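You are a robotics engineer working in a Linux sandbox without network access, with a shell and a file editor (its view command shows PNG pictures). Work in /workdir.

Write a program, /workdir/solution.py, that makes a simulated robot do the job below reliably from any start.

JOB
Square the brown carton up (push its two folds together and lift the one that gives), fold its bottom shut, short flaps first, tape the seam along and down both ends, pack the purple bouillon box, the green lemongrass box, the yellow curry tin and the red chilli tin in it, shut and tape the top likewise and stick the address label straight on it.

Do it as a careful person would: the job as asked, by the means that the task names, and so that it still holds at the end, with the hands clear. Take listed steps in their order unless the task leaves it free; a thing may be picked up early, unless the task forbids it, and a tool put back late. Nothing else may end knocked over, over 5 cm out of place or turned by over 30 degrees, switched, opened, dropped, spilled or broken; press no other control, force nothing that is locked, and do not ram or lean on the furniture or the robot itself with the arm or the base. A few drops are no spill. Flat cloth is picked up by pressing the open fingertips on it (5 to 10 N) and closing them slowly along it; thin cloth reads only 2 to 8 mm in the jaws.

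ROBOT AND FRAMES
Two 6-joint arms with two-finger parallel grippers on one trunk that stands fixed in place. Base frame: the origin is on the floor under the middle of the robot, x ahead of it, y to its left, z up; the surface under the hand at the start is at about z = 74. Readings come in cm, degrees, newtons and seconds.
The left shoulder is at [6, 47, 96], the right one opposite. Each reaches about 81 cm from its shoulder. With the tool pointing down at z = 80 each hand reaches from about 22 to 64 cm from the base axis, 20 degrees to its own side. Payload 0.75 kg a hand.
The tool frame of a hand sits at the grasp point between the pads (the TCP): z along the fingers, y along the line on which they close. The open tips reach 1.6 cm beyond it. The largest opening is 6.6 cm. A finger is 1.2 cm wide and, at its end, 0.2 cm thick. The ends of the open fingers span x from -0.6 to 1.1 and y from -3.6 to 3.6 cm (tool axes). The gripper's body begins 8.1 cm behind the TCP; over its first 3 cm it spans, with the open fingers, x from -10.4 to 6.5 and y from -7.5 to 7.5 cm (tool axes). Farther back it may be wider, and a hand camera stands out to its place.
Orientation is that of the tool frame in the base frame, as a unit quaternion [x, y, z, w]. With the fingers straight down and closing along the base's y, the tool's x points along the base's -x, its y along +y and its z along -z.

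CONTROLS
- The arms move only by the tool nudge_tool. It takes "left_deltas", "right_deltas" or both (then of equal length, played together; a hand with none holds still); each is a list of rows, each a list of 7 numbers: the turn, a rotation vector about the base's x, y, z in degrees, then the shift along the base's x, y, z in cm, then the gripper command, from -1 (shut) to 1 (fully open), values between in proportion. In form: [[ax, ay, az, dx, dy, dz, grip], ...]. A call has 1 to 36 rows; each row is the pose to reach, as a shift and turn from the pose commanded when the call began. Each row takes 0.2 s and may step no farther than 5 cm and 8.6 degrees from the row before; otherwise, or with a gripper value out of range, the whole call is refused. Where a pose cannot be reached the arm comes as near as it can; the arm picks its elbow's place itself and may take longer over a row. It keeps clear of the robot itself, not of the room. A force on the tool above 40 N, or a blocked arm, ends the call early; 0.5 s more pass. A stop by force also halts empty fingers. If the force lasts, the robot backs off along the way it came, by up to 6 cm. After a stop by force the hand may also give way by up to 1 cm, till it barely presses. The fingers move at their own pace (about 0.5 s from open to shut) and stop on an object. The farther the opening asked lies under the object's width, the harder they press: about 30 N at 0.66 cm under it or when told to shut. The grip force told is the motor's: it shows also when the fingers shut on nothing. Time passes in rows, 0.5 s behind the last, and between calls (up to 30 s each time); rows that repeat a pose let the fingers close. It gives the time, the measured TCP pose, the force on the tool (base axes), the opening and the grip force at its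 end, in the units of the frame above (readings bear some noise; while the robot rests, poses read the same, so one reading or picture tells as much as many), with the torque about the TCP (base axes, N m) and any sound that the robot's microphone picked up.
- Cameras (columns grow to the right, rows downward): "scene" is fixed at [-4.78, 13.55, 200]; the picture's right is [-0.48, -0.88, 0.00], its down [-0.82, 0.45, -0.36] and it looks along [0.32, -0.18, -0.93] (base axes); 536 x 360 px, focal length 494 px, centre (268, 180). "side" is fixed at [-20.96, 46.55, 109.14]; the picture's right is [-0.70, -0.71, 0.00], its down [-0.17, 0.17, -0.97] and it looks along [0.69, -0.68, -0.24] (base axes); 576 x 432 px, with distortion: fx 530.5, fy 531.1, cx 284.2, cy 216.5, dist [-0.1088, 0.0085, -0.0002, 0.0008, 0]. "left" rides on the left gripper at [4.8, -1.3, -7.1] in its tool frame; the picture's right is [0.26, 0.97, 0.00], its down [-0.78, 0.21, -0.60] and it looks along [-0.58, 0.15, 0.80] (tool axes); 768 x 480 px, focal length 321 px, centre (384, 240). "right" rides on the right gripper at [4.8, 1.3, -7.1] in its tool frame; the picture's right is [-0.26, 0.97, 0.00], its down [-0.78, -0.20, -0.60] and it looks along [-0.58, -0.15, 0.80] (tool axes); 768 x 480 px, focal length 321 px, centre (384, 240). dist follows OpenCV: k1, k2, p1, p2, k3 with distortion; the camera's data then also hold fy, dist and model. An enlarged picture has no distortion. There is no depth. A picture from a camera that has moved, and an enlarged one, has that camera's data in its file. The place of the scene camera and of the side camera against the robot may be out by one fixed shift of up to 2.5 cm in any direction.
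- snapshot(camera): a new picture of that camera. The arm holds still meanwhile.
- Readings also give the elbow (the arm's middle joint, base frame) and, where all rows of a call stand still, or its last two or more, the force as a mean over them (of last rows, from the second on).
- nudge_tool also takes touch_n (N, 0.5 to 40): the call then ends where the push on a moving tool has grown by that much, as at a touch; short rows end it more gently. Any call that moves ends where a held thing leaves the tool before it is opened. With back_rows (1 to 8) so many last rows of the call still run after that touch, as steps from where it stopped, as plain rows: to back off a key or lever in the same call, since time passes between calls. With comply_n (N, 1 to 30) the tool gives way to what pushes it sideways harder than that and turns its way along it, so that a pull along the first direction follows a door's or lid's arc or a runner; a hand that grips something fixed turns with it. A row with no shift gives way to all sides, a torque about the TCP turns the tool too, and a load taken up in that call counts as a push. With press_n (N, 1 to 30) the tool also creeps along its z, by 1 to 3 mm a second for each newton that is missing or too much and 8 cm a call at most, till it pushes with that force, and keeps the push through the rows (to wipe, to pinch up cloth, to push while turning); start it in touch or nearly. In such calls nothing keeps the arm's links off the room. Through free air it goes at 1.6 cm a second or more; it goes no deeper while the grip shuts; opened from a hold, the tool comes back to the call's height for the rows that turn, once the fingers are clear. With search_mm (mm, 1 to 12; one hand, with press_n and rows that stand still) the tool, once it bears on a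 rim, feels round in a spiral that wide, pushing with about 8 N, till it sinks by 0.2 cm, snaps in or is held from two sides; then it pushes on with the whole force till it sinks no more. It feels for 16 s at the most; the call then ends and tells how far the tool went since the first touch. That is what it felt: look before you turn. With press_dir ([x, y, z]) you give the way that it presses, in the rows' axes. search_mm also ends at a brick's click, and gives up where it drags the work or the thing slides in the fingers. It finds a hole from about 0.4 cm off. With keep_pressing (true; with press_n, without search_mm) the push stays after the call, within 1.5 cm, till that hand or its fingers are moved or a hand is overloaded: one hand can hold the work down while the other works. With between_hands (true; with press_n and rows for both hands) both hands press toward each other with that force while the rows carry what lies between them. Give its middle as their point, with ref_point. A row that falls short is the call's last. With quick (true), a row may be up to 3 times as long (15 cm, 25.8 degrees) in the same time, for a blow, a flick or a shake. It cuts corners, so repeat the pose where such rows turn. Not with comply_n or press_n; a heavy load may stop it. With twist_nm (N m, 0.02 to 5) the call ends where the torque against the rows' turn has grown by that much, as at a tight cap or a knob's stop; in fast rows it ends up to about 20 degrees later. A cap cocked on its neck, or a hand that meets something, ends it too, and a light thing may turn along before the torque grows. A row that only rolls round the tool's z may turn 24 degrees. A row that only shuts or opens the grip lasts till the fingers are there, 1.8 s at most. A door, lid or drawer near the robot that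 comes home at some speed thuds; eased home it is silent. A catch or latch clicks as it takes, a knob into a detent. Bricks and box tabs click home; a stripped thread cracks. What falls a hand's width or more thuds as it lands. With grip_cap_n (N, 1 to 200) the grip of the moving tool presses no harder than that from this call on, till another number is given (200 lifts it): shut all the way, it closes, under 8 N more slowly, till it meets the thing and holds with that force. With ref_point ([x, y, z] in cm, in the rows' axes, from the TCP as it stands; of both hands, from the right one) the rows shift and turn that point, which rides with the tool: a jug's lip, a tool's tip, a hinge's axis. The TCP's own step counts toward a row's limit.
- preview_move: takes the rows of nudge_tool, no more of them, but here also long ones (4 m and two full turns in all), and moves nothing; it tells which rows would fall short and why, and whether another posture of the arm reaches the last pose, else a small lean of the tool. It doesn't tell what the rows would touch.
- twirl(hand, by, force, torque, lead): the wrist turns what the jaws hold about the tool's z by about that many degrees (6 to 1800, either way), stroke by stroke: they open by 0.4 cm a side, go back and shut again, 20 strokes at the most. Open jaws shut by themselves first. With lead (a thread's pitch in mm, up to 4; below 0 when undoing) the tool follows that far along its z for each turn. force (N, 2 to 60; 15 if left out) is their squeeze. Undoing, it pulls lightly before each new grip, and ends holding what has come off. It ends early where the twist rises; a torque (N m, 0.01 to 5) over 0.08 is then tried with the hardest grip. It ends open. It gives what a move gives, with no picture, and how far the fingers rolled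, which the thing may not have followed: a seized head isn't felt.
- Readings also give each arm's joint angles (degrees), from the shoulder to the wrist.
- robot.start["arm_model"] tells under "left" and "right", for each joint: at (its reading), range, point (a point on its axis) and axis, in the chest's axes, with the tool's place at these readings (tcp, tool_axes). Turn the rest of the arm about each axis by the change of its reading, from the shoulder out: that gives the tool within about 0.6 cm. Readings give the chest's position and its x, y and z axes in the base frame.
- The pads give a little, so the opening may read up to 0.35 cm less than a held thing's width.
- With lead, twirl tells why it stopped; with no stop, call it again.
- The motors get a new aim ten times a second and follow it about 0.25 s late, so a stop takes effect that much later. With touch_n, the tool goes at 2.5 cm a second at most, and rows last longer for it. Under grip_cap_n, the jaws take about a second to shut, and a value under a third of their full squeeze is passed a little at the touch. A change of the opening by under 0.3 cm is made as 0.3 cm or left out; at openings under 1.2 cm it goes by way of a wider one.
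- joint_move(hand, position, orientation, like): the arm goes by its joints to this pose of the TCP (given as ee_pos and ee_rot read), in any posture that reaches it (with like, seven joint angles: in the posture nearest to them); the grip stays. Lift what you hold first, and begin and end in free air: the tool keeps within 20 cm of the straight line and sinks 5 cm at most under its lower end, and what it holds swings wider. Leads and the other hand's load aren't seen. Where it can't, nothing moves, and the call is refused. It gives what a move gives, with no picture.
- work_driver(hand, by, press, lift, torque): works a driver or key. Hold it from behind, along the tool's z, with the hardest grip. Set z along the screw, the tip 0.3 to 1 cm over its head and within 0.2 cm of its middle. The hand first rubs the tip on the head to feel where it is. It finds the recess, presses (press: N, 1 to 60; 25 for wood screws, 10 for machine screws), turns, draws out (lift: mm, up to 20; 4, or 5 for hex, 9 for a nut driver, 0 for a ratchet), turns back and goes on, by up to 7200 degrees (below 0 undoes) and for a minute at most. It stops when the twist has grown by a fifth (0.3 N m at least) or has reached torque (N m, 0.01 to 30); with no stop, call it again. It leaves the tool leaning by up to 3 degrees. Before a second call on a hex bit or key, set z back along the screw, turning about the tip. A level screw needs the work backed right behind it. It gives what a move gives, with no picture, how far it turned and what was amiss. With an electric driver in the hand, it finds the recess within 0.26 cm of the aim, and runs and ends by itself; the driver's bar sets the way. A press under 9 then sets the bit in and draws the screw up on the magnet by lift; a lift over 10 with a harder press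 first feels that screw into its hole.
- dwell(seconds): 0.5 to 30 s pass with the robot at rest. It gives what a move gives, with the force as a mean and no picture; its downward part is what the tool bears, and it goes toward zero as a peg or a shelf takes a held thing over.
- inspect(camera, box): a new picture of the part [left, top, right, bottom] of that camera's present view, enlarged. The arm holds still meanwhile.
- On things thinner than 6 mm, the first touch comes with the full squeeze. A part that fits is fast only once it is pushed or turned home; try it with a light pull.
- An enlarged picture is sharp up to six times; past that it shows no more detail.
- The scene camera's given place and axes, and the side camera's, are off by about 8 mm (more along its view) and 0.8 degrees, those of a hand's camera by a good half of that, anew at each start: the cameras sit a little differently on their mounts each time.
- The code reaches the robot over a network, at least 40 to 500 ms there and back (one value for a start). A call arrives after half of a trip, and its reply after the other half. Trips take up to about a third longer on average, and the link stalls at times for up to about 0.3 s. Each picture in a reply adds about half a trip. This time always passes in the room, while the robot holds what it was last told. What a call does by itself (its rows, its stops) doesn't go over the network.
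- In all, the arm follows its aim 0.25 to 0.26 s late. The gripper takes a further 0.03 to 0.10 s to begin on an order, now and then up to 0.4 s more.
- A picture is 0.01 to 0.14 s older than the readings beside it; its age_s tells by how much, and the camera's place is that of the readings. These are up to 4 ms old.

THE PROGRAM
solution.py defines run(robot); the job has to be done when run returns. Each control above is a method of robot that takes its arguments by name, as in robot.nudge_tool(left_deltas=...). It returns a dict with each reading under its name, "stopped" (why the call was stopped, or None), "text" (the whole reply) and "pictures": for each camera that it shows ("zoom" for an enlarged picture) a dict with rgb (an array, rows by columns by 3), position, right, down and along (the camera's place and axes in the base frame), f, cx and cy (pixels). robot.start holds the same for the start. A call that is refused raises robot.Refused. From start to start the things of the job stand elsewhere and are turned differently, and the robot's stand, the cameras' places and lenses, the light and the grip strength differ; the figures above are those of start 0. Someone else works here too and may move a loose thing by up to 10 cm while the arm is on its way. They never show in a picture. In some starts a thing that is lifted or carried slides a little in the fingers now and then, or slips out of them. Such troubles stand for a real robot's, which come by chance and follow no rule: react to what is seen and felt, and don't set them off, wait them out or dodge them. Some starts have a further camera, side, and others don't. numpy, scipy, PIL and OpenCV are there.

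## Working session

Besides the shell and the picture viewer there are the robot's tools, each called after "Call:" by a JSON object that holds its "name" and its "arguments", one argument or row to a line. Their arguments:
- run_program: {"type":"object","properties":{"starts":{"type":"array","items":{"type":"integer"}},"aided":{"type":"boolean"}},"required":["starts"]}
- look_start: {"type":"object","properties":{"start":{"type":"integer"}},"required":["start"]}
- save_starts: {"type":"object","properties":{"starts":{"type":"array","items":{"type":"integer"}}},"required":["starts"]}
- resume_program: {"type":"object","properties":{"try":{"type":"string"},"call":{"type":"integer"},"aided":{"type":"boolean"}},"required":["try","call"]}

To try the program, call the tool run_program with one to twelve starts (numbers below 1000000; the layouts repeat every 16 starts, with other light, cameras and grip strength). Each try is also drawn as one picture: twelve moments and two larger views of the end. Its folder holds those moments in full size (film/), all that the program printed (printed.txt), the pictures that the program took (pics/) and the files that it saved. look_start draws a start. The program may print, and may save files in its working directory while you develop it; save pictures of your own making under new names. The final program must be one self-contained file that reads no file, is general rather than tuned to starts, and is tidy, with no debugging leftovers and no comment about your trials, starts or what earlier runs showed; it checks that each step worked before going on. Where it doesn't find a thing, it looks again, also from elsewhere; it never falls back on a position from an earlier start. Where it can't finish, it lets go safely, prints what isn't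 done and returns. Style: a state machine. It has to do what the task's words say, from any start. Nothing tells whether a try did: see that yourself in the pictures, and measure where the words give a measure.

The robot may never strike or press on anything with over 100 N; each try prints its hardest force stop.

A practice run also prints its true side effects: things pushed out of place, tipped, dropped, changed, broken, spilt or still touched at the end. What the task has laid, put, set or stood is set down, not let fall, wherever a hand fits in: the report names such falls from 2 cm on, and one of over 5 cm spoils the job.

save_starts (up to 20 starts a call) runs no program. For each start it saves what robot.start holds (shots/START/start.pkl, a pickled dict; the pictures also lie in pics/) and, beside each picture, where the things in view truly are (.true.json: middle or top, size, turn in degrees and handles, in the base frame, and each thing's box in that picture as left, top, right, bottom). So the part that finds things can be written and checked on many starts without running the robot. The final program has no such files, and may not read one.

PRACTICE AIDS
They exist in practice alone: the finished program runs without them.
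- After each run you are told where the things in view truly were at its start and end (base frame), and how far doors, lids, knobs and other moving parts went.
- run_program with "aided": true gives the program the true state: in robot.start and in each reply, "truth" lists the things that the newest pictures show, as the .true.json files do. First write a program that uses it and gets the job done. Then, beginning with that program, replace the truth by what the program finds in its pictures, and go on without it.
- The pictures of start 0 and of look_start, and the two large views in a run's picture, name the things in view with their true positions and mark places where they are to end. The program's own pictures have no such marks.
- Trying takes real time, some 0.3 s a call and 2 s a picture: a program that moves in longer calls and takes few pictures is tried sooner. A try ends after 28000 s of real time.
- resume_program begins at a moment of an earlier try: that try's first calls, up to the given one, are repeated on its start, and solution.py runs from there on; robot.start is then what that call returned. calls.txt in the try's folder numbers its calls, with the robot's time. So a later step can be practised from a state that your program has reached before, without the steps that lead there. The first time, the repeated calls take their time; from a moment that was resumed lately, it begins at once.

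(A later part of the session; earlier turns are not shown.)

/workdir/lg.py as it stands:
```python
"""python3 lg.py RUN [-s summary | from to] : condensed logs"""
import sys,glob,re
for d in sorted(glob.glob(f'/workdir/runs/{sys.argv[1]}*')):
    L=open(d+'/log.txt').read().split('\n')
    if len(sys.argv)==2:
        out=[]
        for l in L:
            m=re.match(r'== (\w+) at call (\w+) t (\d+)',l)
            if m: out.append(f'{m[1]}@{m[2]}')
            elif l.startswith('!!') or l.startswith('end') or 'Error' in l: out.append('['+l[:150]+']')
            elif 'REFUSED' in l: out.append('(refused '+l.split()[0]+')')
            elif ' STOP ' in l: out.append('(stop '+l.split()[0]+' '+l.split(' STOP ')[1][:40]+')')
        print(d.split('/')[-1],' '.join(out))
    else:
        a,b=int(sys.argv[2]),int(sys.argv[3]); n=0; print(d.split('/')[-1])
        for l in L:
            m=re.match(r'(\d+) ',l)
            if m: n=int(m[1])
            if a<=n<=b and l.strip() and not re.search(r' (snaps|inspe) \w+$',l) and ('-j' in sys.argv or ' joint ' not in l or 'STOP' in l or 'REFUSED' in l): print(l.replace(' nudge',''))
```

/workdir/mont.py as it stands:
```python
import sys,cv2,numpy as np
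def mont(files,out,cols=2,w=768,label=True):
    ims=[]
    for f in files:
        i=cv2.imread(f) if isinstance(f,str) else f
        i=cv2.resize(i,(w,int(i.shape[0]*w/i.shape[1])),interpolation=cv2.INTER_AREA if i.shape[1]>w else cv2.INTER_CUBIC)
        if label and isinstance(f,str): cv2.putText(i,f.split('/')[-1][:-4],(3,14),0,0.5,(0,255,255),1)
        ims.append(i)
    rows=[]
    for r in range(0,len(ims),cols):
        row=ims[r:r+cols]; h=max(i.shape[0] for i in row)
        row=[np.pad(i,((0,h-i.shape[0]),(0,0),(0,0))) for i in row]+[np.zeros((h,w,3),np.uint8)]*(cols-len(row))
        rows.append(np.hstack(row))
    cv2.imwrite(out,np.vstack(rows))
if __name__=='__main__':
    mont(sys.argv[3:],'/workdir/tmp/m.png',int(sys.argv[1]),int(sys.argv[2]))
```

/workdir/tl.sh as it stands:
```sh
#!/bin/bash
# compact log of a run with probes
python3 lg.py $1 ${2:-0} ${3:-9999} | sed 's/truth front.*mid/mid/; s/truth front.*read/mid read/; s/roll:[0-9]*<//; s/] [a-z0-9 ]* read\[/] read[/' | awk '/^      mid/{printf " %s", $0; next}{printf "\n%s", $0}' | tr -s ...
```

```bash
cd /workdir && cat src/p3_vision.py && ls runs/161_start1133 | head -150 | tr '\n' ' '; ls runs/161_start1133/pics 2>/dev/null | tail -30 | tr '\n' ' '
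```

```text
# -------------------------------------------------------------------- vision

# Colours in the plane of log(R/G) and log(G/B): direction, spread and full strength.
HUES = dict(card=(58, 20, 0.38), tape=(62, 12, 0.8), yellow=(80, 11, 0.9), green=(125, 25, 0.45),
            red=(8, 20, 0.8), purple=(-64, 28, 0.35))


def table_white(rgb):
    """The colour of the grey table top: the commonest bright tone that is nearly neutral."""
    p = cv2.blur(rgb, (3, 3))[::3, ::3].reshape(-1, 3) + 1.0
    p = p[p.mean(1) >= np.median(p.mean(1))]
    chroma, middle, white = np.log(p[:, :2] / p[:, 1:]), np.zeros(2), np.median(p, 0)
    for radius in (0.35, 0.2, 0.1, 0.06):
        near = np.linalg.norm(chroma - middle, axis=1) < radius
        if near.sum() > 20:
            middle, white = np.median(chroma[near], 0), np.median(p[near], 0)
    return white


def sample(image, uv):
    flat = uv.astype(np.float32).reshape(len(uv), -1, 2)
    return cv2.remap(image, flat[..., 0], flat[..., 1], cv2.INTER_LINEAR).reshape(uv.shape[:-1])


class View:
    """A picture and its camera; colours are taken relative to the table."""

    def __init__(self, picture, white):
        self.rgb, self.f, self.centre = picture['rgb'], picture['f'], V(picture['cx'], picture['cy']) - 0.5
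        self.camera = pose(np.column_stack([picture[k] for k in ('right', 'down', 'along')]), picture['position'])
        self.size = V(*self.rgb.shape[1::-1])
        p = (cv2.GaussianBlur(self.rgb.astype(np.float32), (0, 0), 0.7) / white + 0.03).astype(np.float32)
        a, b = np.log(p[..., 0] / p[..., 1]), np.log(p[..., 1] / p[..., 2])
        self.light, self.hue, self.chroma = p.mean(2), np.degrees(np.arctan2(b, a)), np.hypot(a, b)
        self.dark = self.shade(0.45)

    def shade(self, level):
        return ((self.light < level) & (self.chroma < 0.15) | (self.light < 0.09)).astype(np.float32)

    def hidden(self, colour):
        """Where the dark robot may hide a colour; small things have deep shadows that must not count."""
        return self.dark * 0 if colour == 'paper' else self.dark if colour == 'card' else self.shade(0.22)

    def tint(self, colour):
        """How strongly each pixel shows a colour, from 0 to 1."""
        if colour == 'paper':
            return np.clip((self.light - 0.45) / 0.7, 0, 1) * (self.chroma < 0.2)
        hue, spread, full = HUES[colour]
        strength = np.clip(self.chroma / full * 2 - 1.2, 0, 0.8) / 0.8 if colour == 'tape' else np.clip(self.chroma / full, 0, 1)
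        tint = strength * np.clip(2 - np.abs(wrap(self.hue - hue)) / spread, 0, 1)
        return cv2.morphologyEx(tint, cv2.MORPH_CLOSE, np.ones((5, 5), np.uint8)) if colour in ('purple', 'green') else tint

    def local(self, points):
        return at(inv(self.camera), points)

    def flat(self, points):
        return self.centre + self.f * points[..., :2] / np.maximum(points[..., 2:], 1e-3)

    def pixel(self, points):
        return self.flat(self.local(points))

    def shows(self, points):
        """Which points lie in the picture with no dark part of the robot on them."""
        uv = self.pixel(points)
        return ((uv > 2) & (uv < self.size - 3)).all(-1) & (sample(self.dark, uv) < 0.3)

    def outlines(self, solids):
        """Per convex solid (camera frame): its outline's pixels, and its corners as blends of the solid's."""
        out = {}
        for k, P in enumerate(solids):
            front, eye = P[:, 2] > 0.5, np.eye(len(P))
            W = [eye[i] for i in np.flatnonzero(front)]
            W += [eye[i] + (eye[j] - eye[i]) * (P[i, 2] - 0.5) / (P[i, 2] - P[j, 2])
                  for i in np.flatnonzero(front) for j in np.flatnonzero(~front)]
            if len(W) > 2:
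                uv = self.flat(np.array(W) @ P)
                order = cv2.convexHull(uv.astype(np.float32), returnPoints=False)[:, 0]
                out[k] = uv[order], np.array(W)[order]
        return out

    def rim(self, solids):
        """Points on the solids' common silhouette: solid, blend of its corners, pixel, outward normal, pixels per mm."""
        cover, rows = np.zeros(self.light.shape, np.uint8), []
        for k, (uv, W) in self.outlines(solids).items():
            cv2.fillConvexPoly(cover, np.round(uv * 8).astype(np.int32), 1, cv2.LINE_8, 3)
            depth = W @ solids[k][:, 2]
            for i in range(len(uv)):
                a, d = uv[i - 1], uv[i] - uv[i - 1] + 1e-9
                ends = np.sort([(4 - a) / d, (self.size - 5 - a) / d], axis=0)
                lo, hi = max(0, *ends[0]), min(1, *ends[1])
                n = int(norm(d) * (hi - lo) / max(3, 0.4 * self.f / max(depth[i - 1], depth[i], 12)) + 0.5)
                if n > 0:
                    t = (lo + (hi - lo) * (np.arange(n) + 0.5) / n)[:, None]
                    near = (1 - t) / depth[i - 1] + t / depth[i]
                    s = t / depth[i] / near
                    rows.append((np.full(n, k), W[i - 1] * (1 - s) + W[i] * s, a + t * d,
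                                 np.tile(unit([d[1], -d[0]]), (n, 1)), 0.1 * self.f * near[:, 0]))
        if not rows:
            return None
        which, W, uv, normal, scale = map(np.concatenate, zip(*rows))
        across = np.maximum(scale, 1)[:, None, None] * normal[:, None] * V(2, 4.5, -2.5)[:, None]
        inside = sample(cover.astype(np.float32), uv[:, None] + across)
        keep = (inside[:, :2].max(1) < 0.3) & (inside[:, 2] > 0.5) & (scale < 8)
        return [x[keep] for x in (which, W, uv, normal, scale)] if keep.any() else None


def find_edges(tint, dark, uv, step, reach):
    """After how many steps outward the colour ends, whether it does so against a free background,
    and whether the starting point is hidden."""
    w, rows = max(3, reach // 5), np.arange(len(uv))
    line = uv[:, None] + step[:, None] * np.arange(-reach - w - 1, reach + w + 2)[:, None]
    dark = sample(dark, line)
    colour, shade = (np.cumsum(np.pad(x, ((0, 0), (1, 0))), axis=1) for x in (sample(tint, line), dark))
    drop = (2 * colour[:, w:-w] - colour[:, :-2 * w] - colour[:, 2 * w:]) / w
    blocked = shade[:, 2 * w:] - shade[:, w:-w] > 0.4 * w
    offset = np.arange(drop.shape[1]) - reach - 1.5
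    i = np.argmax((drop * ~blocked * np.exp(-0.5 * (offset / reach) ** 2))[:, 1:-1], axis=1) + 1
    a, b, c = drop[rows, i - 1], drop[rows, i], drop[rows, i + 1]
    good = (b > 0.33) & (b >= a) & (b >= c) & ~blocked[rows, i] & (dark[rows, i + 2 * w] < 0.5)
    return offset[i] + 0.5 * (a - c) / np.minimum(a - 2 * b + c, -1e-3), good, dark[:, reach + w - 2:reach + w + 6].max(1) > 0.5


class Fit:
    """Fits the silhouette of model(x), a list of convex solids, to a colour in some views.

    spread holds the prior deviations, or the covariance, of x; reach is how far the rim is sought, in mm.
    share is the part of the visible rim that was found, count the number of its points, last of those on the last solid."""

    def __init__(self, views, colour, model, start, spread, reach, tolerance=2.5):
        start, spread = np.array(start, float), np.asarray(spread, float)
        self.x, self.cov = start.copy(), spread if spread.ndim == 2 else np.diag(spread ** 2)
        prior = np.linalg.inv(self.cov)
        images = [(view, view.tint(colour), view.hidden(colour)) for view in views]
        reaches = [reach] + [int(max(5, reach * 0.62 ** k)) for k in range(int(np.log(max(reach, 5) / 5) / 0.478) + 3)]
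        for reach in reaches:
            variants = [np.array(model(self.x + d)) for d in np.vstack([0 * start, 0.01 * np.eye(len(start))])]
            parts = [p for p in (self.measure(*image, variants, reach) for image in images) if p]
            if not parts:
                self.share, self.count, self.last = 0.0, 0, 0
                return
            J, found, good, hidden, which = map(np.concatenate, zip(*parts))
            step = np.zeros(len(start))
            for scale in (1.0, 0.6, 0.4, 0.3):
                weight = good / (1 + ((found - J @ step) / (scale * reach)) ** 2) ** 2 / max(2.0, reach / 3) ** 2
                self.cov = np.linalg.inv(J.T * weight @ J + prior)
                step = self.cov @ (J.T * weight @ found + prior @ (start - self.x))
            self.x += step
            hit = good & (np.abs(found - J @ step) < tolerance)
            self.count, self.share = int(hit.sum()), hit.sum() / max(1, (hit | ~hidden).sum())
            self.last = int(hit[which == len(variants[0]) - 1].sum())

    @staticmethod
    def measure(view, tint, dark, variants, reach):
        """Per rim point: its motion with each parameter and its distance to the edge (mm), find_edges' flags, and its solid."""
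        rim = view.rim(view.local(variants[0]))
        if rim is None:
            return None
        which, W, uv, normal, scale = rim
        stride = np.maximum(scale, 0.9)
        found, good, hidden = find_edges(tint, dark, uv, normal * stride[:, None], reach)
        across = np.array([np.sum(view.pixel(np.einsum('nk,nkj->nj', W, S[which])) * normal, 1) for S in variants])
        return ((across[1:] - across[0]) / 0.01 / scale).T, found * stride / scale, good, hidden, which


def search(view, colour, solids, level, region, yaws, around=None):
    """Slide the solids' footprint over a level; gives its best contrast, x, y and yaw in the region (x0, x1, y0, y1)."""
    k = 3.0
    r = int(k * (max(np.linalg.norm(S[:, :2], axis=1).max() for S in list(solids) + (around or [])) + 2))
    xs, ys = (np.arange(lo * k - r, hi * k + r) / k for lo, hi in (region[:2], region[2:]))
    image = sample(view.tint(colour), view.pixel(np.stack(np.meshgrid(xs, ys, [level]), -1)[:, :, 0]))

    def footprint(shapes, yaw):
        mask = np.zeros((2 * r + 1, 2 * r + 1), np.uint8)
        for S in shapes:
            cv2.fillConvexPoly(mask, cv2.convexHull(np.round((S @ turn(Z, yaw).T)[:, :2] * k + r).astype(np.int32)), 1)
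        return mask

    best = []
    for yaw in yaws:
        inside = footprint(solids, yaw)
        ring = (footprint(around, yaw) if around else cv2.dilate(inside, cv2.getStructuringElement(cv2.MORPH_ELLIPSE, (11, 11)))) & (1 - inside)
        score = cv2.matchTemplate(image, (inside / inside.sum() - ring / ring.sum()).astype(np.float32), cv2.TM_CCORR)
        row, column = np.unravel_index(score.argmax(), score.shape)
        best.append((float(score.max()), xs[column + r], ys[row + r], yaw))
    return max(best)


def likeliest(views, colour, model, options):
    """The option whose silhouette covers the most of a colour and the least of anything else."""
    images = [((view.tint(colour) - 0.45) * (1 - view.hidden(colour)))[::2, ::2] for view in views]

    def score(x):
        solids, total = model(x), 0.0
        for view, evidence in zip(views, images):
            cover = np.zeros(evidence.shape, np.uint8)
            for uv, _ in view.outlines(view.local(solids)).values():
                cv2.fillConvexPoly(cover, np.round(uv * 4).astype(np.int32), 1, cv2.LINE_8, 3)
            total += float(np.sum(evidence * cover))
        return total
    return max(options, key=score)


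def coverage(view, points, aside):
    """The share of the points that are browner or glossier than the card on both sides; 0 if too few are visible."""
    seen = points[view.shows(points) & view.shows(points + aside) & view.shows(points - aside)]
    if len(seen) < 0.7 * len(points):
        return 0.0
    more = lambda image: np.minimum(*[sample(image, view.pixel(seen)) - sample(image, view.pixel(seen + d)) for d in (aside, -aside)])
    return float(np.mean(more(view.chroma).clip(0) + more(np.log(view.light)).clip(0) > 0.09))


class Eyes:
    """The cameras. errors holds what calibration finds: the scene camera's shift and turn, then for each arm
    its joint offsets and its camera's shift and turn on the mount, then the flat carton's x, y and yaw."""

    def __init__(self, hands):
        self.hands, pictures = hands, hands.robot.start['pictures']
        self.white = {name: table_white(pictures[name]['rgb']) for name in ('scene', 'left', 'right')}
        self.tones = {'left': [], 'right': []}
        self.forget()
        self.overview = self.view(pictures['scene'])

    def forget(self):
        self.errors = np.zeros(33)
        self.doubt = np.diag(np.r_[[1.8] * 3, [0.6] * 3, ([2.0] * 6 + [0.3, 0.3, 0.5] + [0.4] * 3) * 2, 5, 5, 5] ** 2)

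    def true_camera(self, view, errors):
        if view.arm is None:
            return nudged(errors, view.given[:3, 3]) @ view.given
        own = errors[6:18] if view.arm.side == 'left' else errors[18:30]
        return view.arm.correction(view.reading, own[:6]) @ view.given @ nudged(own[6:], np.zeros(3))

    def view(self, picture, arm=None):
        view = View(picture, self.white[arm.side if arm else 'scene'])
        view.given, view.arm, view.reading = view.camera, arm, arm and arm.reading
        view.camera = self.true_camera(view, self.errors)
        return view

    def hand(self, arm, balance=False):
        """A hand camera's picture. balance: it shows much of the table, and serves to learn the table's colour."""
        picture = self.hands.call('snapshot', camera=arm.side)['pictures'][arm.side]
        if balance:
            self.tones[arm.side].append(table_white(picture['rgb']))
            self.white[arm.side] = np.median(self.tones[arm.side], 0)
        return self.view(picture, arm)

    def scene(self, points=None, border=5.0):
        """The scene camera's picture, enlarged on the points if there are any."""
        if points is None:
            return self.view(self.hands.call('snapshot', camera='scene')['pictures']['scene'])
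        whole, points = self.overview, np.reshape(points, (-1, 3))
        uv, pad = whole.pixel(points), border * whole.f / whole.local(points)[:, 2].min()
        half = whole.size * np.clip(((np.ptp(uv, axis=0) / 2 + pad) / whole.size).max(), 1 / 12, 0.5)
        middle = np.clip((uv.min(0) + uv.max(0)) / 2, half, whole.size - half)
        box = [int(round(c)) for c in np.r_[middle - half, middle + half]]
        return self.view(self.hands.call('inspect', camera='scene', box=box)['pictures']['zoom'])

    def calibrate(self, view, solids):
        """Refine the errors from one more picture of the flat carton; tells whether it fitted."""
        def model(x):
            camera = nudged(x[33:], view.camera[:3, 3]) @ self.true_camera(view, x)
            return at(view.camera @ inv(camera) @ on_table(*x[30:33]), solids)
        view.camera = self.true_camera(view, self.errors)
        doubt = np.diag(np.r_[np.zeros(33), [0.08] * 3, [0.15] * 3] ** 2)
        doubt[:33, :33] = self.doubt
        unsure = view.arm is None or np.trace(self.doubt[6:12, 6:12] if view.arm.side == 'left' else self.doubt[18:24, 18:24]) > 12
        fit = Fit([view], 'card', model, np.r_[self.errors, np.zeros(6)], doubt, 70 if unsure else 25)
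        if fit.share < 0.7 or fit.count < 60:
            return False
        self.errors, self.doubt = fit.x[:33], fit.cov[:33, :33]
        self.overview.camera = self.true_camera(self.overview, self.errors)
        for arm, offset in zip(self.hands.arms, (self.errors[6:12], self.errors[18:24])):
            arm.offset = offset
            arm.goal = arm.pose
        return True
box_200.pkl box_201.pkl box_205.pkl box_213.pkl box_222.pkl box_226.pkl box_240.pkl box_249.pkl box_255.pkl box_261.pkl box_302.pkl box_311.pkl box_335.pkl box_346.pkl box_357.pkl box_368.pkl box_372.pkl box_379.pkl box_385.pkl box_393.pkl box_403.pkl box_404.pkl box_432.pkl box_459.pkl box_484.pkl box_496.pkl box_525.pkl box_558.pkl box_591.pkl box_624.pkl box_657.pkl box_690.pkl calls.txt f067_020_0.jpg f069_021_0.jpg f070_022_0.jpg f071_023_0.jpg f072_024_0.jpg f073_025_0.jpg f075_026_0.jpg f077_027_0.jpg f080_028_0.jpg f083_029_0.jpg f084_030_0.jpg f085_031_0.jpg f086_032_0.jpg f087_033_0.jpg f092_034_0.jpg f108_035_0.jpg f109_036_0.jpg f110_037_0.jpg f111_038_0.jpg f112_039_0.jpg f117_040_0.jpg f133_041_0.jpg f134_042_0.jpg f135_043_0.jpg f136_044_0.jpg f137_045_0.jpg f140_046_0.jpg f148_047_0.jpg f150_048_0.jpg f151_049_0.jpg f152_050_0.jpg f153_051_0.jpg f154_052_0.jpg f157_053_0.jpg f165_054_0.jpg f200_055_0.jpg f201_056_0.jpg f205_057_0.jpg f205_057_1.jpg f213_058_0.jpg f213_058_1.jpg f222_059_0.jpg f222_059_1.jpg f222_059_2.jpg f226_060_0.jpg f226_060_1.jpg f240_061_0.jpg f240_061_1.jpg f240_061_2.jpg f249_062_0.jpg f249_062_1.jpg f249_062_2.jpg f255_063_0.jpg f255_063_1.jpg f261_064_0.jpg f261_064_1.jpg f263_065_0.jpg f265_066_0.jpg f268_067_0.jpg f271_068_0.jpg f278_069_0.jpg f278_069_1.jpg f284_070_0.jpg f284_070_1.jpg f287_071_0.jpg f287_071_1.jpg f296_072_0.jpg f296_072_1.jpg f302_073_0.jpg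 f302_073_1.jpg f304_074_0.jpg f304_074_1.jpg f311_075_0.jpg f311_075_1.jpg f333_076_0.jpg f334_077_0.jpg f335_078_0.jpg f340_cov.jpg f344_cov.jpg f345_cov.jpg f346_079_0.jpg f357_080_0.jpg f357_080_1.jpg f357_080_2.jpg f368_081_0.jpg f372_082_0.jpg f372_082_1.jpg f379_083_0.jpg f379_083_1.jpg f385_084_0.jpg f385_084_1.jpg f393_085_0.jpg f393_085_1.jpg f403_086_0.jpg f404_087_0.jpg f407_088_0.jpg f408_089_0.jpg f409_090_0.jpg f410_091_0.jpg f415_092_0.jpg f432_093_0.jpg f435_094_0.jpg f436_095_0.jpg f437_096_0.jpg f438_097_0.jpg f444_098_0.jpg f459_099_0.jpg f462_100_0.jpg f463_101_0.jpg f464_102_0.jpg f465_103_0.jpg f472_104_0.jpg f484_105_0.jpg f484_105_1.jpg f494_106_0.jpg f496_107_0.jpg f499_108_0.jpg 736_zoom.json 736_zoom.png 737_scene.json 737_scene.png 738_zoom.json 738_zoom.png 739_zoom.json 739_zoom.png 740_zoom.json 740_zoom.png 741_scene.json 741_scene.png 742_zoom.json 742_zoom.png 745_right.json 745_right.png 749_left.json 749_left.png 753_left.json 753_left.png 757_right.json 757_right.png 761_left.json 761_left.png 763_zoom.json 763_zoom.png 764_left.json 764_left.png 765_right.json 765_right.png 
```

```bash
cd /workdir && ./tl.sh 161_start1133 520 560 170; echo; ./tl.sh 161_start1117 430 468 170
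```

```text
161_start1133
521 830s set_down:1273<pack:2214 R6 tip[53 -30.7 74.8] lag[0.1 0 0.1] a0 F[-5 -2 6] w4.27
522 832s release:1266<pack:2214 R2 tip[53 -30.7 74.7] lag[0.1 -0 0.2] a0 F[-4 -1 3] w5.27
523 833s set_down:1277<pack:2214 R4 tip[52.8 -30.7 81 ] lag[0.3 0 0.9] a1 F[-0 -0 -5] w5.27
== pack at call 524 t 835 cpu 64
 fit 525_112 card share 1.00 n 242 x[40.1 -14.9 -48.2 92.4 -22.2 0. -23.9 0. 89.9 90. 90. 90. ] sd 0.04
 truth front[45.9 -9.6 79.2] yaw -48.0 tilt 90 
 fit 528_113 green share 0.52 n 44 x[53.6 -30.1 44.5] sd 0.06 | box [54.0, -30.2, 75.7] -135.0 t0 | pot [31.2, 47.2, 75.8] -90.0 t0
 fit 529_114 yellow share 0.88 n 51 x[29.8 1.2 0. ] sd 0.07 | tin [30.1, 1.1, 75.9] -117.0 t0 | pot [31.2, 38.5, 75.8] -90.0 t0
 fit 530_115 red share 0.89 n 51 x[52.7 10.5 0. ] sd 0.08 | tin [52.9, 10.4, 75.8] -53.0 t0 | gun [54.9, -59.1, 76.9] 6.0 t0
 fit 532_116 green share 0.52 n 44 x[53.6 -30.1 44.5] sd 0.06 | box [54.0, -30.2, 75.7] -135.0 t0 | pot [31.2, 47.2, 75.8] -90.0 t0
533 840s views:1128<pack:2211 R1 tip[32.9 -68.9 104.8] lag[0 -0.1 0.1] a0 F[-1 -1 0] w6.57
537 847s views:1128<pack:2211 L1 tip[32.8 69.7 105 ] lag[0 -0.1 -0.5] a1 F[0 1 -3] w6.61
541 853s views:1128<pack:2211 L1 tip[32.7 69.6 104.9] lag[-0 -0.1 -0.5] a1 F[1 -0 -4] w6.61
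545 859s views:1128<pack:2211 R1 tip[32.7 -68.9 104.6] lag[0.1 -0.1 0.1] a0 F[-1 1 -3] w6.57
 fit 547_117 green share 0.50 n 39 x[53.6 -29.9 45.3] sd 0.08 | box [54.0, -30.2, 75.7] -135.0 t0
549 864s views:1128<pack:2211 L1 tip[32.7 69.5 104.9] lag[-0.1 -0.1 -0.5] a1 F[0 0 -4] w6.61
 pack:2211 locate:1148
 truth front[45.9 -9.6 79.2] yaw -48.0 tilt 90 
!! pack: did not find the green lemongrass box
556 871s clear:1377<let_go:1392 R2 tip[32.7 -68.9 104.6] lag[0.1 -0.1 0.1] a0 F[-1 -0 -2] w6.57
557 872s clear:1377<let_go:1392 L2 tip[32.5 69.5 104.5] lag[-0.1 -0.1 -0.6] a1 F[1 1 -3] w6.61
== pack at call 557 t 872 cpu 66
 fit 558_118 card share 0.99 n 242 x[40.1 -14.9 -48.2 92.4 -22.2 0. -23.9 0. 89.9 90. 90. 90. ] sd 0.05
 truth front[45.9 -9.6 79.2] yaw -48.0 tilt 90 



161_start1117
430 744s open_top:2185 L4 tip[45.8 -1.6 95.9] lag[-0.1 0.1 -0.2] a0 F[2 -1 -4] w4.03 R4 tip[32.7 -25.6 95.7] lag[0.1 0.1 -0 ] a0 F[0 -1 -5] w4.05
 fit 434_094 card share 0.89 n 239 x[39.9 -14.4 -47.2 92.5 -25.7 0. -22.6 0. 90. 90. 90. 90. ] sd 0.04
 truth front[45.8 -9.3 79.2] yaw -47.0 tilt 90 
== pack at call 433 t 751 cpu 38
 fit 435_095 card share 0.89 n 247 x[39.9 -14.4 -47.3 92.5 -25.6 0. -22.7 0. 89.9 90. 90. 90. ] sd 0.03
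 truth front[45.8 -9.3 79.2] yaw -47.0 tilt 90 
 fit 438_096 green share 0.87 n 72 x[32.5 10.8 131.5] sd 0.06 | box [32.9, 10.7, 75.7] -48.0 t0 | pot [31.2, 47.2, 75.8] -90.0 t0
 fit 439_097 yellow share 0.81 n 43 x[29.7 1. -0. ] sd 0.08 | tin [30.2, 0.9, 75.9] -116.0 t0
 fit 440_098 red share 0.86 n 30 x[52.4 10.6 -0. ] sd 0.09 | tin [52.9, 10.4, 75.8] -53.0 t0
442 757s views:1128<pack:2211 R1 tip[32.6 -68.8 104.2] lag[-0 -0 -0.1] a0 F[5 -4 3] w6.59
446 764s views:1128<pack:2211 L1 tip[32.5 69.4 104.9] lag[0.2 0.1 0.1] a0 F[1 -0 -3] w6.59
 fit 448_099 purple share 0.42 n 32 x[42.4 7.4 89.9] sd 0.09 | box [43.5, 7.3, 75.6] 90.0 t0
450 771s views:1128<pack:2211 L1 tip[32.5 69.5 104.4] lag[0.1 0 -0.1] a0 F[2 1 -3] w6.59
 fit 452_100 purple share 0.45 n 32 x[43. 7.3 88.7] sd 0.10 | box [43.5, 7.3, 75.6] 90.0 t0
454 777s views:1128<pack:2211 R1 tip[32.8 -68.9 104.6] lag[0.1 -0.1 0.1] a0 F[3 -2 -1] w6.59
458 783s views:1128<pack:2211 L1 tip[32.5 69.4 104.3] lag[0.1 0.1 0 ] a0 F[1 0 -5] w6.59
 fit 460_101 purple share 0.45 n 35 x[43.1 7.6 93.3] sd 0.11 | box [43.5, 7.3, 75.6] 90.0 t0
 pack:2211 locate:1148
 truth front[45.8 -9.3 79.2] yaw -47.0 tilt 90 
!! pack: did not find the purple bouillon box
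465 790s clear:1377<let_go:1392 R2 tip[32.8 -68.9 104.6] lag[0 -0 0] a0 F[4 -3 1] w6.59
466 792s clear:1377<let_go:1392 L2 tip[32.4 69.3 104.1] lag[0 0.1 -0.3] a1 F[3 3 0] w6.59
== pack at call 466 t 792 cpu 40
 fit 467_102 card share 0.92 n 253 x[39.9 -14.4 -47.3 92.4 -25.5 0. -22.7 0. 89.9 90. 90. 90. ] sd 0.03
 truth front[45.8 -9.3 79.2] yaw -47.0 tilt 90 
```

```bash
cd /workdir && ls runs/161_start1117/f4[3-6]* runs/161_start1133/f5[2-5]* | tr '\n' ' '; python3 mont.py 3 520 runs/161_start1133/f528_113_0.jpg runs/161_start1133/f547_117_0.jpg runs/161_start1117/f435_095_0.jpg runs/161_start1117/f448_099_0.jpg runs/161_start1117/f452_100_0.jpg runs/161_start1117/f460_101_0.jpg; ./tl.sh 161_start1117 60 200 170 | grep purple
```

```text
runs/161_start1117/f434_094_0.jpg runs/161_start1117/f435_095_0.jpg runs/161_start1117/f438_096_0.jpg runs/161_start1117/f439_097_0.jpg runs/161_start1117/f440_098_0.jpg runs/161_start1117/f448_099_0.jpg runs/161_start1117/f452_100_0.jpg runs/161_start1117/f460_101_0.jpg runs/161_start1117/f462_trouble_scene.jpg runs/161_start1117/f463_trouble_left.jpg runs/161_start1117/f464_trouble_right.jpg runs/161_start1117/f467_102_0.jpg runs/161_start1133/f525_112_0.jpg runs/161_start1133/f528_113_0.jpg runs/161_start1133/f529_114_0.jpg runs/161_start1133/f530_115_0.jpg runs/161_start1133/f532_116_0.jpg runs/161_start1133/f547_117_0.jpg runs/161_start1133/f553_trouble_scene.jpg runs/161_start1133/f554_trouble_left.jpg runs/161_start1133/f555_trouble_right.jpg runs/161_start1133/f558_118_0.jpg  fit 068_021 purple share 0.90 n 72 x[33.4 -0.8 157.4] sd 0.06 | box [33.8, -0.9, 75.6] 157.0 t0
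 fit 077_028 purple share 0.90 n 72 x[33.4 -0.8 157.4] sd 0.06 | box [33.8, -0.9, 75.6] 157.0 t0
 fit 086_032 purple share 1.00 n 83 x[33.3 -0.7 156.9] sd 0.05 | box [33.8, -0.9, 75.6] 157.0 t0
 fit 103_034 purple share 0.68 n 52 x[43.1 7.5 90.1] sd 0.07 | box [43.5, 7.3, 75.6] 90.0 t0
 fit 128_040 purple share 0.64 n 49 x[43.1 7.5 89.6] sd 0.07 | box [43.5, 7.3, 75.6] 90.0 t0
 fit 145_047 purple share 0.70 n 54 x[43.1 7.5 90.2] sd 0.07 | box [43.5, 7.3, 75.6] 90.0 t0
 fit 181_054 purple share 0.70 n 54 x[43.1 7.4 90. ] sd 0.07 | box [43.5, 7.3, 75.6] 90.0 t0
 fit 199_061 purple share 0.70 n 54 x[43.1 7.4 90.1] sd 0.07 | box [43.5, 7.3, 75.6] 90.0 t0
```

View /workdir/tmp/m.png

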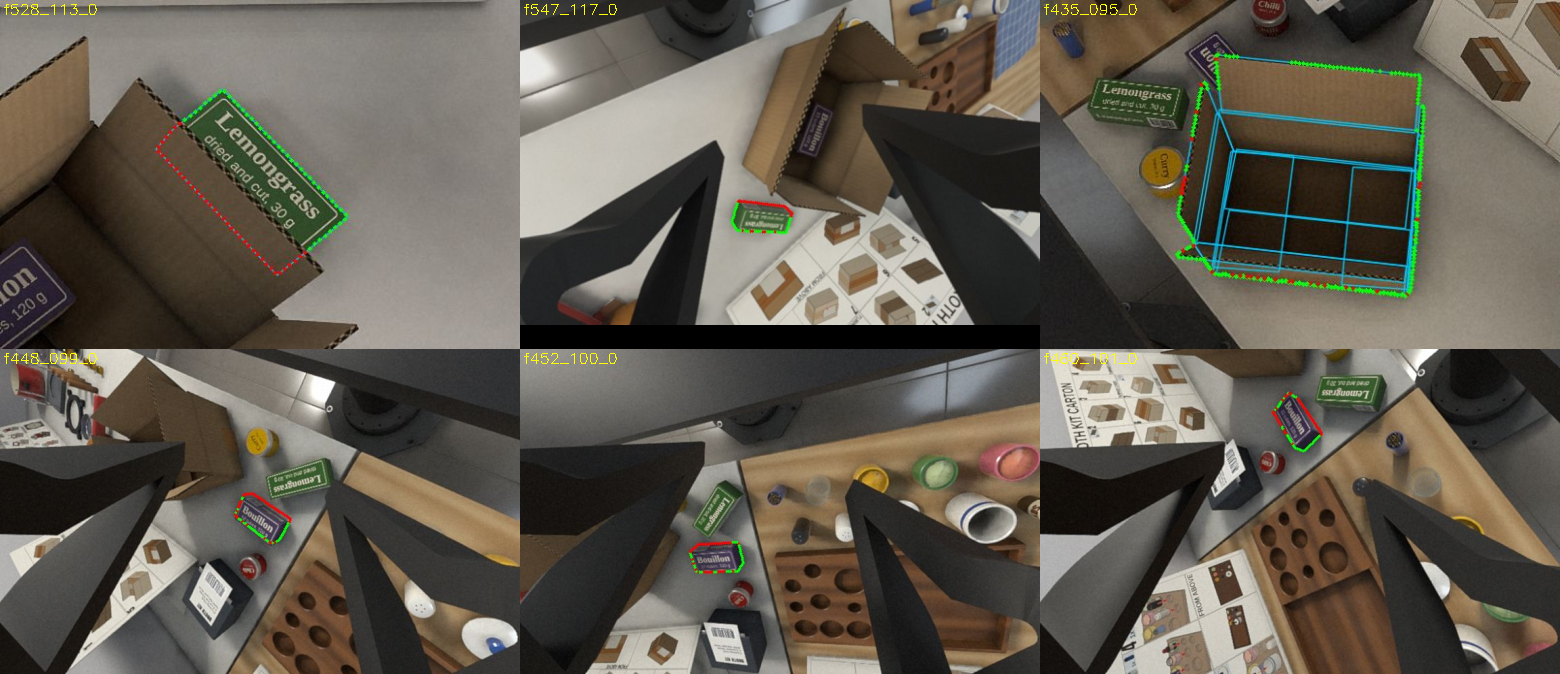

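```bash
cd /workdir && cat src/p2_arms.py && grep -n 'peek(\|locate(\|self.views(\|confirm(' src/p6_job.py
```

```text
# ---------------------------------------------------------------------- arms

LIMITS = np.array([[-175, 175], [-104, 70], [24, 178], [-175, 175], [-105, 126], [-175, 175]], float)
UPPER_ARM, FOREARM, HAND = np.hypot(6, 30), 30.0, 20.0
ELBOW_KINK = np.degrees(np.arctan2(6, 30))
TOOL_AXES = np.column_stack([-Z, Y, X])
PARKED, SIDE, FAR = V(-40, -25, 120, 0, 50, 0), 56, 58
FURNITURE = [block(np.eye(4), (-50, 150), (-150, 150), (0, TABLE)),
             block(np.eye(4), (-30, 19), (-150, 150), (0, 85)),
             block(np.eye(4), (19, 150), (-150, -SIDE), (0, 83)),
             block(np.eye(4), (19, 48), (36, 150), (0, 83)),
             block(np.eye(4), (48, 150), (40, 150), (0, 83))]


def hand_points(sign, width):
    """Points on the fingers, their rail, the wrist, the camera and its counterpart (tool frame)."""
    fingers = [(sx * (0.55 + 0.33 * d if d < 7 else 2.0), sy * (width / 2 + y), TIP - d)
               for d in (0, 1.5, 3, 4.5, 6.4, 8.5) for sx in (1, -1) for sy in (1, -1)
               for y in (0.07 * max(0, d - 1.5), min(2.6, 0.2 + 0.37 * d))]
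    return np.vstack([fingers, grid((-3, 2.7), (-7.5, 7.5), (-11, -8.1), (3, 8, 2)), grid((-3.5, 2), (-2.5, 2.5), (-22, -11), (2, 2, 5)),
                      grid((4.3, 6.5), (-1.3 * sign - 1.2, -1.3 * sign + 1.2), (-9.5, -7)),
                      grid((-11.5, -5), (-2.3, 2.3), (-14, -9), (4, 3, 2))])


class Arm:
    """One arm. All of its poses and joint angles are true ones: the readings plus the calibrated offsets."""

    def __init__(self, hands, side):
        self.hands, self.side, self.sign = hands, side, 1 if side == 'left' else -1
        self.shoulder = V(6, 47 * self.sign, 96)
        self.base = [block(pose(p=self.shoulder), (-11, 11), (-11, 11), (-30, 14), 11)]
        self.offset = np.zeros(6)
        self.shapes = [hand_points(self.sign, w) for w in range(8)]
        self.held = np.zeros((0, 3))
        self.jaws = OPEN
        # Per big joint: the way it last ran, its sag and dead band, and the doubt about those two.
        self.way = np.zeros(3)
        self.slack = np.array([[0, 0.12], [-0.5, 0.65], [-0.2, 0.38]])
        self.doubt = np.array([np.diag(d) for d in ((0.05, 0.005), (0.2, 0.05), (0.2, 0.03))])

    def read(self, reply):
        self.reading = np.delete(V(*reply[self.side + '_joint angles']), 2)
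        self.read_pose = pose(Rotation.from_quat(reply[self.side + '_ee_rot']).as_matrix(), reply[self.side + '_ee_pos'])
        self.force = V(*reply[self.side + '_wrist_force'])
        self.moment = V(*reply[self.side + '_moment']) * 100
        self.width = reply[self.side + '_grip_width']

    def resume(self):
        """Take the present pose as the commanded one, as the robot does after a stop."""
        self.command, self.goal, self.way = self.read_pose, self.pose, np.zeros(3)

    @property
    def q(self):
        return self.reading + self.offset

    @property
    def pose(self):
        return self.correction(self.reading, self.offset) @ self.read_pose

    @property
    def tip(self):
        return at(self.pose, (0, 0, TIP))

    @property
    def lag(self):
        return self.goal[:3, 3] - self.pose[:3, 3]

    def correction(self, reading, offset):
        return self.forward(reading + offset) @ inv(self.forward(reading))

    def chain(self, q):
        """Tool pose, elbow and wrist."""
        R = turn(Z, -self.sign * q[0]) @ turn(Y, q[1])
        elbow = self.shoulder + R @ V(6, 0, 30)
        R = R @ turn(Y, q[2] - 90)
        wrist = elbow + R[:, 0] * FOREARM
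        R = R @ turn(X, -self.sign * q[3]) @ turn(Y, q[4]) @ turn(X, -self.sign * q[5])
        return pose(R @ TOOL_AXES, wrist + R[:, 0] * HAND), elbow, wrist

    def forward(self, q):
        return self.chain(q)[0]

    def postures(self, T):
        """Both wrist postures for a pose; out of reach the elbow lies beyond its limit."""
        w = T[:3, 3] - HAND * T[:3, 2] - self.shoulder
        d = np.clip(norm(w), 5, UPPER_ARM + FOREARM - 0.02)
        corner = lambda a, b, c: np.degrees(np.arccos((a * a + b * b - c * c) / (2 * a * b)))
        q1 = bearing((w[2], np.hypot(w[0], w[1]))) - corner(UPPER_ARM, d, FOREARM) - ELBOW_KINK
        q2 = 180 - corner(UPPER_ARM, FOREARM, d) + ELBOW_KINK
        R = (turn(Z, bearing(w)) @ turn(Y, q1 + q2 - 90)).T @ T[:3, :3] @ TOOL_AXES.T
        bend = np.degrees(np.arccos(np.clip(R[0, 0], -1, 1)))
        return [V(-self.sign * bearing(w), q1, q2, -self.sign * bearing((-f * R[2, 0], f * R[1, 0])), f * bend,
                  -self.sign * bearing((f * R[0, 2], f * R[0, 1]))) for f in (1, -1)]

    def margin(self, q):
        """Degrees to the nearest joint limit or to the straight wrist."""
        q = q - self.offset
        return min((q - LIMITS[:, 0]).min(), (LIMITS[:, 1] - q).min(), abs(q[4]) - 6)

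    def track(self, poses, q):
        """The joint angles that carry on from q through the poses."""
        out = []
        for T in poses:
            q = q + min((wrap(p - q) for p in self.postures(T)), key=lambda d: np.abs(d).sum())
            out.append(q)
        return out

    def plan(self, path):
        """The margin and the first joint angles of the best posture for a path."""
        poses = dense(path)
        ways = [(min(map(self.margin, self.track(poses, q))), q) for q in self.postures(path[0])]
        return max(ways, key=lambda w: min(w[0], 10) - np.abs(w[1] - self.q).sum() / 200)

    def choose(self, options, path_of):
        """Of several options the one whose path is followed best."""
        def worth(option):
            path = path_of(option)
            margin, q = self.plan(path)
            room = distance(FURNITURE[1:], np.vstack([at(T, self.shapes[-1]) for T in path])).min()
            return min(margin, 12) + 4 * min(room - 1, 0) - np.abs(q - self.q).sum() / 100
        return max(options, key=worth)

    def look_pose(self, eye, target, up):
        """The tool pose that sets the camera at eye, looking at target."""
        R = aim(target - eye, up) @ aim(V(-0.58, 0.15 * self.sign, 0.8), X).T
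        return pose(R, eye - R @ V(4.8, -1.3 * self.sign, -7.1))

    def body(self, q, width=None):
        """Points on the arm and on what it holds, and their radii."""
        T, elbow, wrist = self.chain(q)
        t = np.linspace(0, 1, 8)[:, None]
        links = np.vstack([wrist + t * (elbow - wrist), wrist + t[:3] * (T[:3, 3] - wrist), elbow + t[:5] * (self.shoulder - elbow)])
        hand = np.vstack([self.shapes[int(np.clip(round(self.width if width is None else width), 0, 7))], self.held])
        return np.vstack([at(T, hand), links]), np.r_[np.zeros(len(hand)), np.full(len(links), 3.5)]

    def lead(self, path):
        """Commands that carry the joints through their dead band onto the wanted poses."""
        track, out = self.track([self.goal] + path, self.q), []
        for before, q in zip(track, track[1:]):
            self.way = np.clip(self.way + (q - before)[:3] / 0.08, -1, 1)
            T = self.forward(q - self.offset + np.r_[self.slack[:, 0] + self.slack[:, 1] * self.way, 0, 0, 0])
            last = out[-1] if out else self.command
            out.append(blend(last, T, 1 / max(1, *gap(last, T) / (4.9, 8.4))))
        return out

    def learn(self, before):
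        """Update sag and dead band from where a free move came to rest."""
        now = self.postures(self.read_pose)[0]
        miss = self.postures(self.command)[0] - now
        for j in range(3):
            h = V(1, self.way[j])
            error = miss[j] - h @ self.slack[j]
            if abs(h[1]) == 1 and (self.reading[j] - before[j]) * h[1] > 0.3 and abs(error) < 1.2:
                P = self.doubt[j] + np.diag([0.02, 0.0005])
                gain = P @ h / (h @ P @ h + 0.04)
                self.slack[j] += gain * error
                self.doubt[j] = P - np.outer(gain, h @ P)

    def play(self, path, jaws, **how):
        self.hands.play({self: path}, {self: jaws}, **how)

    def move(self, path, jaws=None, **how):
        self.hands.move({self: path}, {} if jaws is None else {self: jaws}, **how)

    def shift(self, d, **how):
        self.move(shifted(self.goal, d), **how)

    def grip(self, jaws, hold=1, **how):
        self.move(self.goal, jaws, hold=hold, loaded=True, **how)

    def settle(self, T, times=2):
        """Correct the goal until the hand truly stands at T."""
        for _ in range(times):
            error = T[:3, 3] - self.pose[:3, 3]
            if norm(error) > 0.12:
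                self.shift(0.8 * error, loaded=True)

    def feel(self, d, most, step=0.35):
        """Step along d until the hand stays behind; gives its pose at the touch."""
        behind = np.clip(self.lag @ d, -0.2, 0.2)
        for _ in range(int(most / step) + 1):
            last = self.pose[:3, 3]
            self.shift(d * step, loaded=True)
            if (self.pose[:3, 3] - last) @ d < step / 2 and (self.lag @ d - behind > 0.45 or -self.force @ d > 11):
                return self.pose
        raise Trouble('felt nothing where a surface should be')

    def swing(self, q, splits=2):
        """Go to a posture by the joints, in shorter legs if the robot refuses; tells whether it got there.
        A nearly straight arm reads a brisk start as a great force, so it is first bent slowly."""
        if self.q[2] < 43 < q[2] and self.q[4] * q[4] > 0:
            share = min(1, (50 - self.q[2]) / (q[2] - self.q[2]))
            self.move([self.forward(self.q + (q - self.q) * share * k / 5) for k in range(1, 6)], cm=2.5, loaded=True)
        T, like = self.forward(q - self.offset), np.insert(q - self.offset, 2, 0)
        try:
            reply = self.hands.call('joint_move', hand=self.side, position=T[:3, 3].tolist(), like=like.tolist(),
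                                    orientation=Rotation.from_matrix(T[:3, :3]).as_quat().tolist())
        except self.hands.robot.Refused:
            return splits > 0 and all(self.swing(x, splits - 1) for x in ((self.q + q) / 2, q))
        self.resume()
        self.doubt[:, 0, 0] += (0.02, 0.4, 0.2)
        if reply['stopped']:
            raise Trouble(reply['stopped'])
        self.command = T
        return True

    def travel(self, q):
        if not any(all(self.swing(x) for x in self.hands.route(self, q, detour=k > 0)) for k in range(5)):
            raise Trouble(f'the {self.side} arm found no way')

    def goto(self, path):
        """Go to the first pose of a path, clear of everything, in a posture that can follow the rest."""
        margin, q = self.plan(path)
        if margin < 0:
            raise Trouble(f'out of the {self.side} arm\'s reach')
        self.travel(q)


class Hands:
    """Both arms, and the obstacles that they keep clear of."""

    def __init__(self, robot):
        self.robot, self.obstacles, self.rng = robot, {}, np.random.default_rng(1)
        self.arms = self.left, self.right = Arm(self, 'left'), Arm(self, 'right')
        for arm in self.arms:
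            arm.read(robot.start)
            arm.resume()

    def call(self, name, **args):
        reply = getattr(self.robot, name)(**args)
        for arm in self.arms:
            if arm.side + '_ee_pos' in reply:
                arm.read(reply)
        return reply

    def play(self, paths, jaws=None, loaded=False, carrying=False, **options):
        """One row per pose. loaded: the hands bear on something. carrying: losing a held thing is trouble."""
        n = max(map(len, paths.values()))
        padded = lambda rows: (list(rows) + [rows[-1]] * n)[:n]
        paths = {arm: padded(path) for arm, path in paths.items()}
        jaws = {arm: padded(np.atleast_1d((jaws or {}).get(arm, arm.jaws))) for arm in paths}
        first, restarts, heard = 0, 0, ''
        while first < n:
            last, rows, before = min(n, first + 36), {}, {arm: arm.reading for arm in paths}
            for arm, path in paths.items():
                C, led = arm.command, arm.lead(path[first:last])
                rows[arm.side + '_deltas'] = [
                    np.r_[rotvec(T[:3, :3] @ C[:3, :3].T), T[:3, 3] - C[:3, 3], np.clip(2 * w / OPEN - 1, -1, 1)].tolist()
                    for T, w in zip(led, jaws[arm][first:last])]
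                arm.command, arm.goal, arm.jaws = led[-1], path[last - 1], jaws[arm][last - 1]
            reply = self.call('nudge_tool', **rows, **options)
            stopped, heard = reply['stopped'], heard + str(reply.get('heard'))
            for arm in paths:
                if stopped or 'short' in reply['text']:
                    arm.resume()
                elif not loaded:
                    arm.learn(before[arm])
            if stopped:
                if carrying or 'held thing' not in stopped:
                    raise Trouble(stopped)
                restarts += 1
                if restarts > 2:
                    break
                last = min(range(first, last), key=lambda i: sum(gap(paths[arm][i], arm.pose) @ (1, 0.25) for arm in paths))
            first = last
        self.heard = heard

    def move(self, goals, jaws=None, cm=3.0, deg=6.5, hold=1, **how):
        """Straight through each hand's waypoints, all hands in step."""
        goals = {arm: [arm.goal] + (g if isinstance(g, list) else [g]) for arm, g in goals.items()}
        for arm in jaws or {}:
            goals.setdefault(arm, [arm.goal, arm.goal])
        paths = {arm: [] for arm in goals}
        for i in range(max(map(len, goals.values())) - 1):
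            legs = {arm: (g[min(i, len(g) - 1)], g[min(i + 1, len(g) - 1)]) for arm, g in goals.items()}
            n = max(steps_between(A, B, cm, deg) for A, B in legs.values())
            for arm, (A, B) in legs.items():
                paths[arm] += [blend(A, B, (k + 1) / n) for k in range(n)]
        self.play({arm: path + path[-1:] * hold for arm, path in paths.items()}, jaws, **how)

    def blocks(self, skip=()):
        return [b for name, blocks in self.obstacles.items() if name not in skip for b in blocks]

    def room(self, arm, q, blocks=None, width=None):
        """Clearance of a posture from the furniture, the arm's own base and the blocks (by default all things)."""
        points, radii = arm.body(q, width)
        things = FURNITURE + (self.blocks() if blocks is None else blocks)
        return min((distance(things, points) - radii).min(), distance(arm.base, points[radii == 0]).min())

    def allows(self, arm, path, blocks=None, width=None, room=0.35):
        """Whether an arm can follow a path and has room at its waypoints."""
        if max(norm(T[:3, 3] - HAND * T[:3, 2] - arm.shoulder) for T in path) > UPPER_ARM + FOREARM - 1:
            return False
        margin, q = arm.plan(path)
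        return margin > 4 and all(self.room(arm, x, blocks, width) > room for x in arm.track(path, q))

    def route(self, arm, b, detour, want=3.0):
        """Joint waypoints to the posture b that keep clear of everything, the other arm and the back of the table included."""
        other = self.left if arm is self.right else self.right
        peer, peer_radii = (x[::2] for x in other.body(other.q))
        a, rng = arm.q, self.rng

        def room(q):
            points, radii = arm.body(q)
            apart = np.linalg.norm(points[::2, None] - peer, axis=2) - radii[::2, None] - peer_radii
            return min(self.room(arm, q), apart.min() - 2)

        def clear(p, q, room_p, room_q, want=want):
            A, B = arm.forward(p)[:3, 3], arm.forward(q)[:3, 3]
            n = int(np.abs((q - p) * (1, 1, 1, 0.4, 0.5, 0.3)).max() / 3) + 2
            for t in sorted(np.arange(1, n) / n, key=lambda t: abs(t - 0.5)):
                x = p + (q - p) * t
                P = arm.forward(x)[:3, 3]
                if P[2] < min(A[2], B[2]) - 4 or norm(P - A - (B - A) * t) > 16:
                    return False
                if room(x) < min(want, room_p - 0.3 + 8 * t, room_q - 0.3 + 8 * (1 - t)):
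                    return False
            return True

        ends = room(a), room(b)
        if not detour and clear(a, b, *ends):
            return [b]
        trees = [[a]], [[b]]
        for tree, q, end in zip(trees, (a, b), ends):
            T = arm.forward(q)
            for z in (8, 16) if end < want + 2 else ():
                x = arm.track([shifted(T, (Z + unit(arm.shoulder - T[:3, 3]) / 4) * z)], q)[0]
                if arm.margin(x) > 4 and x[2] > 45 and room(x) > want and clear(q, x, end, 9, min(want, end - 0.2)):
                    tree.append([q, x])
        for k in range(1200):
            x = a + (b - a) * rng.uniform() + rng.normal(0, (14, 12, 14, 20, 20, 20)) * (0.5 + k % 400 / 150) - (8, 12, 0, 0, 0, 0)
            if arm.margin(x) < 4 or x[2] < 55 or x[0] > 85 or arm.forward(x)[0, 3] > FAR or room(x) < want + 0.5:
                continue
            links = []
            for tree, end in zip(trees, ends):
                near = sorted(tree[1:], key=lambda way: np.abs(way[-1] - x).sum())[:3]
                links.append(next((way for way in tree[:1] + near if clear(way[-1], x, end if len(way) == 1 else 9, 9)), None))
            if all(links):
                return links[0][1:] + [x] + links[1][::-1]
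            for tree, way in zip(trees, links):
                if way:
                    tree.append(way + [x])
        raise Trouble(f'no free way for the {arm.side} arm')
69:        for view in self.views(self.flat.region, self.hands.arms):
103:            self.locate(things, self.hands.arms)
182:        self.locate([self.flat] + self.goods, self.hands.arms)
204:        self.locate([self.flat], self.hands.arms)
489:        self.locate([gun], [arm])
673:        for view in self.views(guns[0].region, [self.right]) if self.gun_home is not None else ():
675:            found = [gun for gun in (lying, guns[2]) if self.confirm(gun, view, gun.seek(view))]
676:            if not (found or self.confirm(leaning, view, leaning.seek(view))):
785:            views.append(self.peek(arm, end.mean(0), sides))
880:        self.locate(self.loose, self.hands.arms)
922:        view = self.eyes.scene(self.box.points) if glance else self.peek(arm, target, [Z * 31 + heading(a) * 2 for a in (0, 180)])
957:        self.locate([label], self.hands.arms)
```

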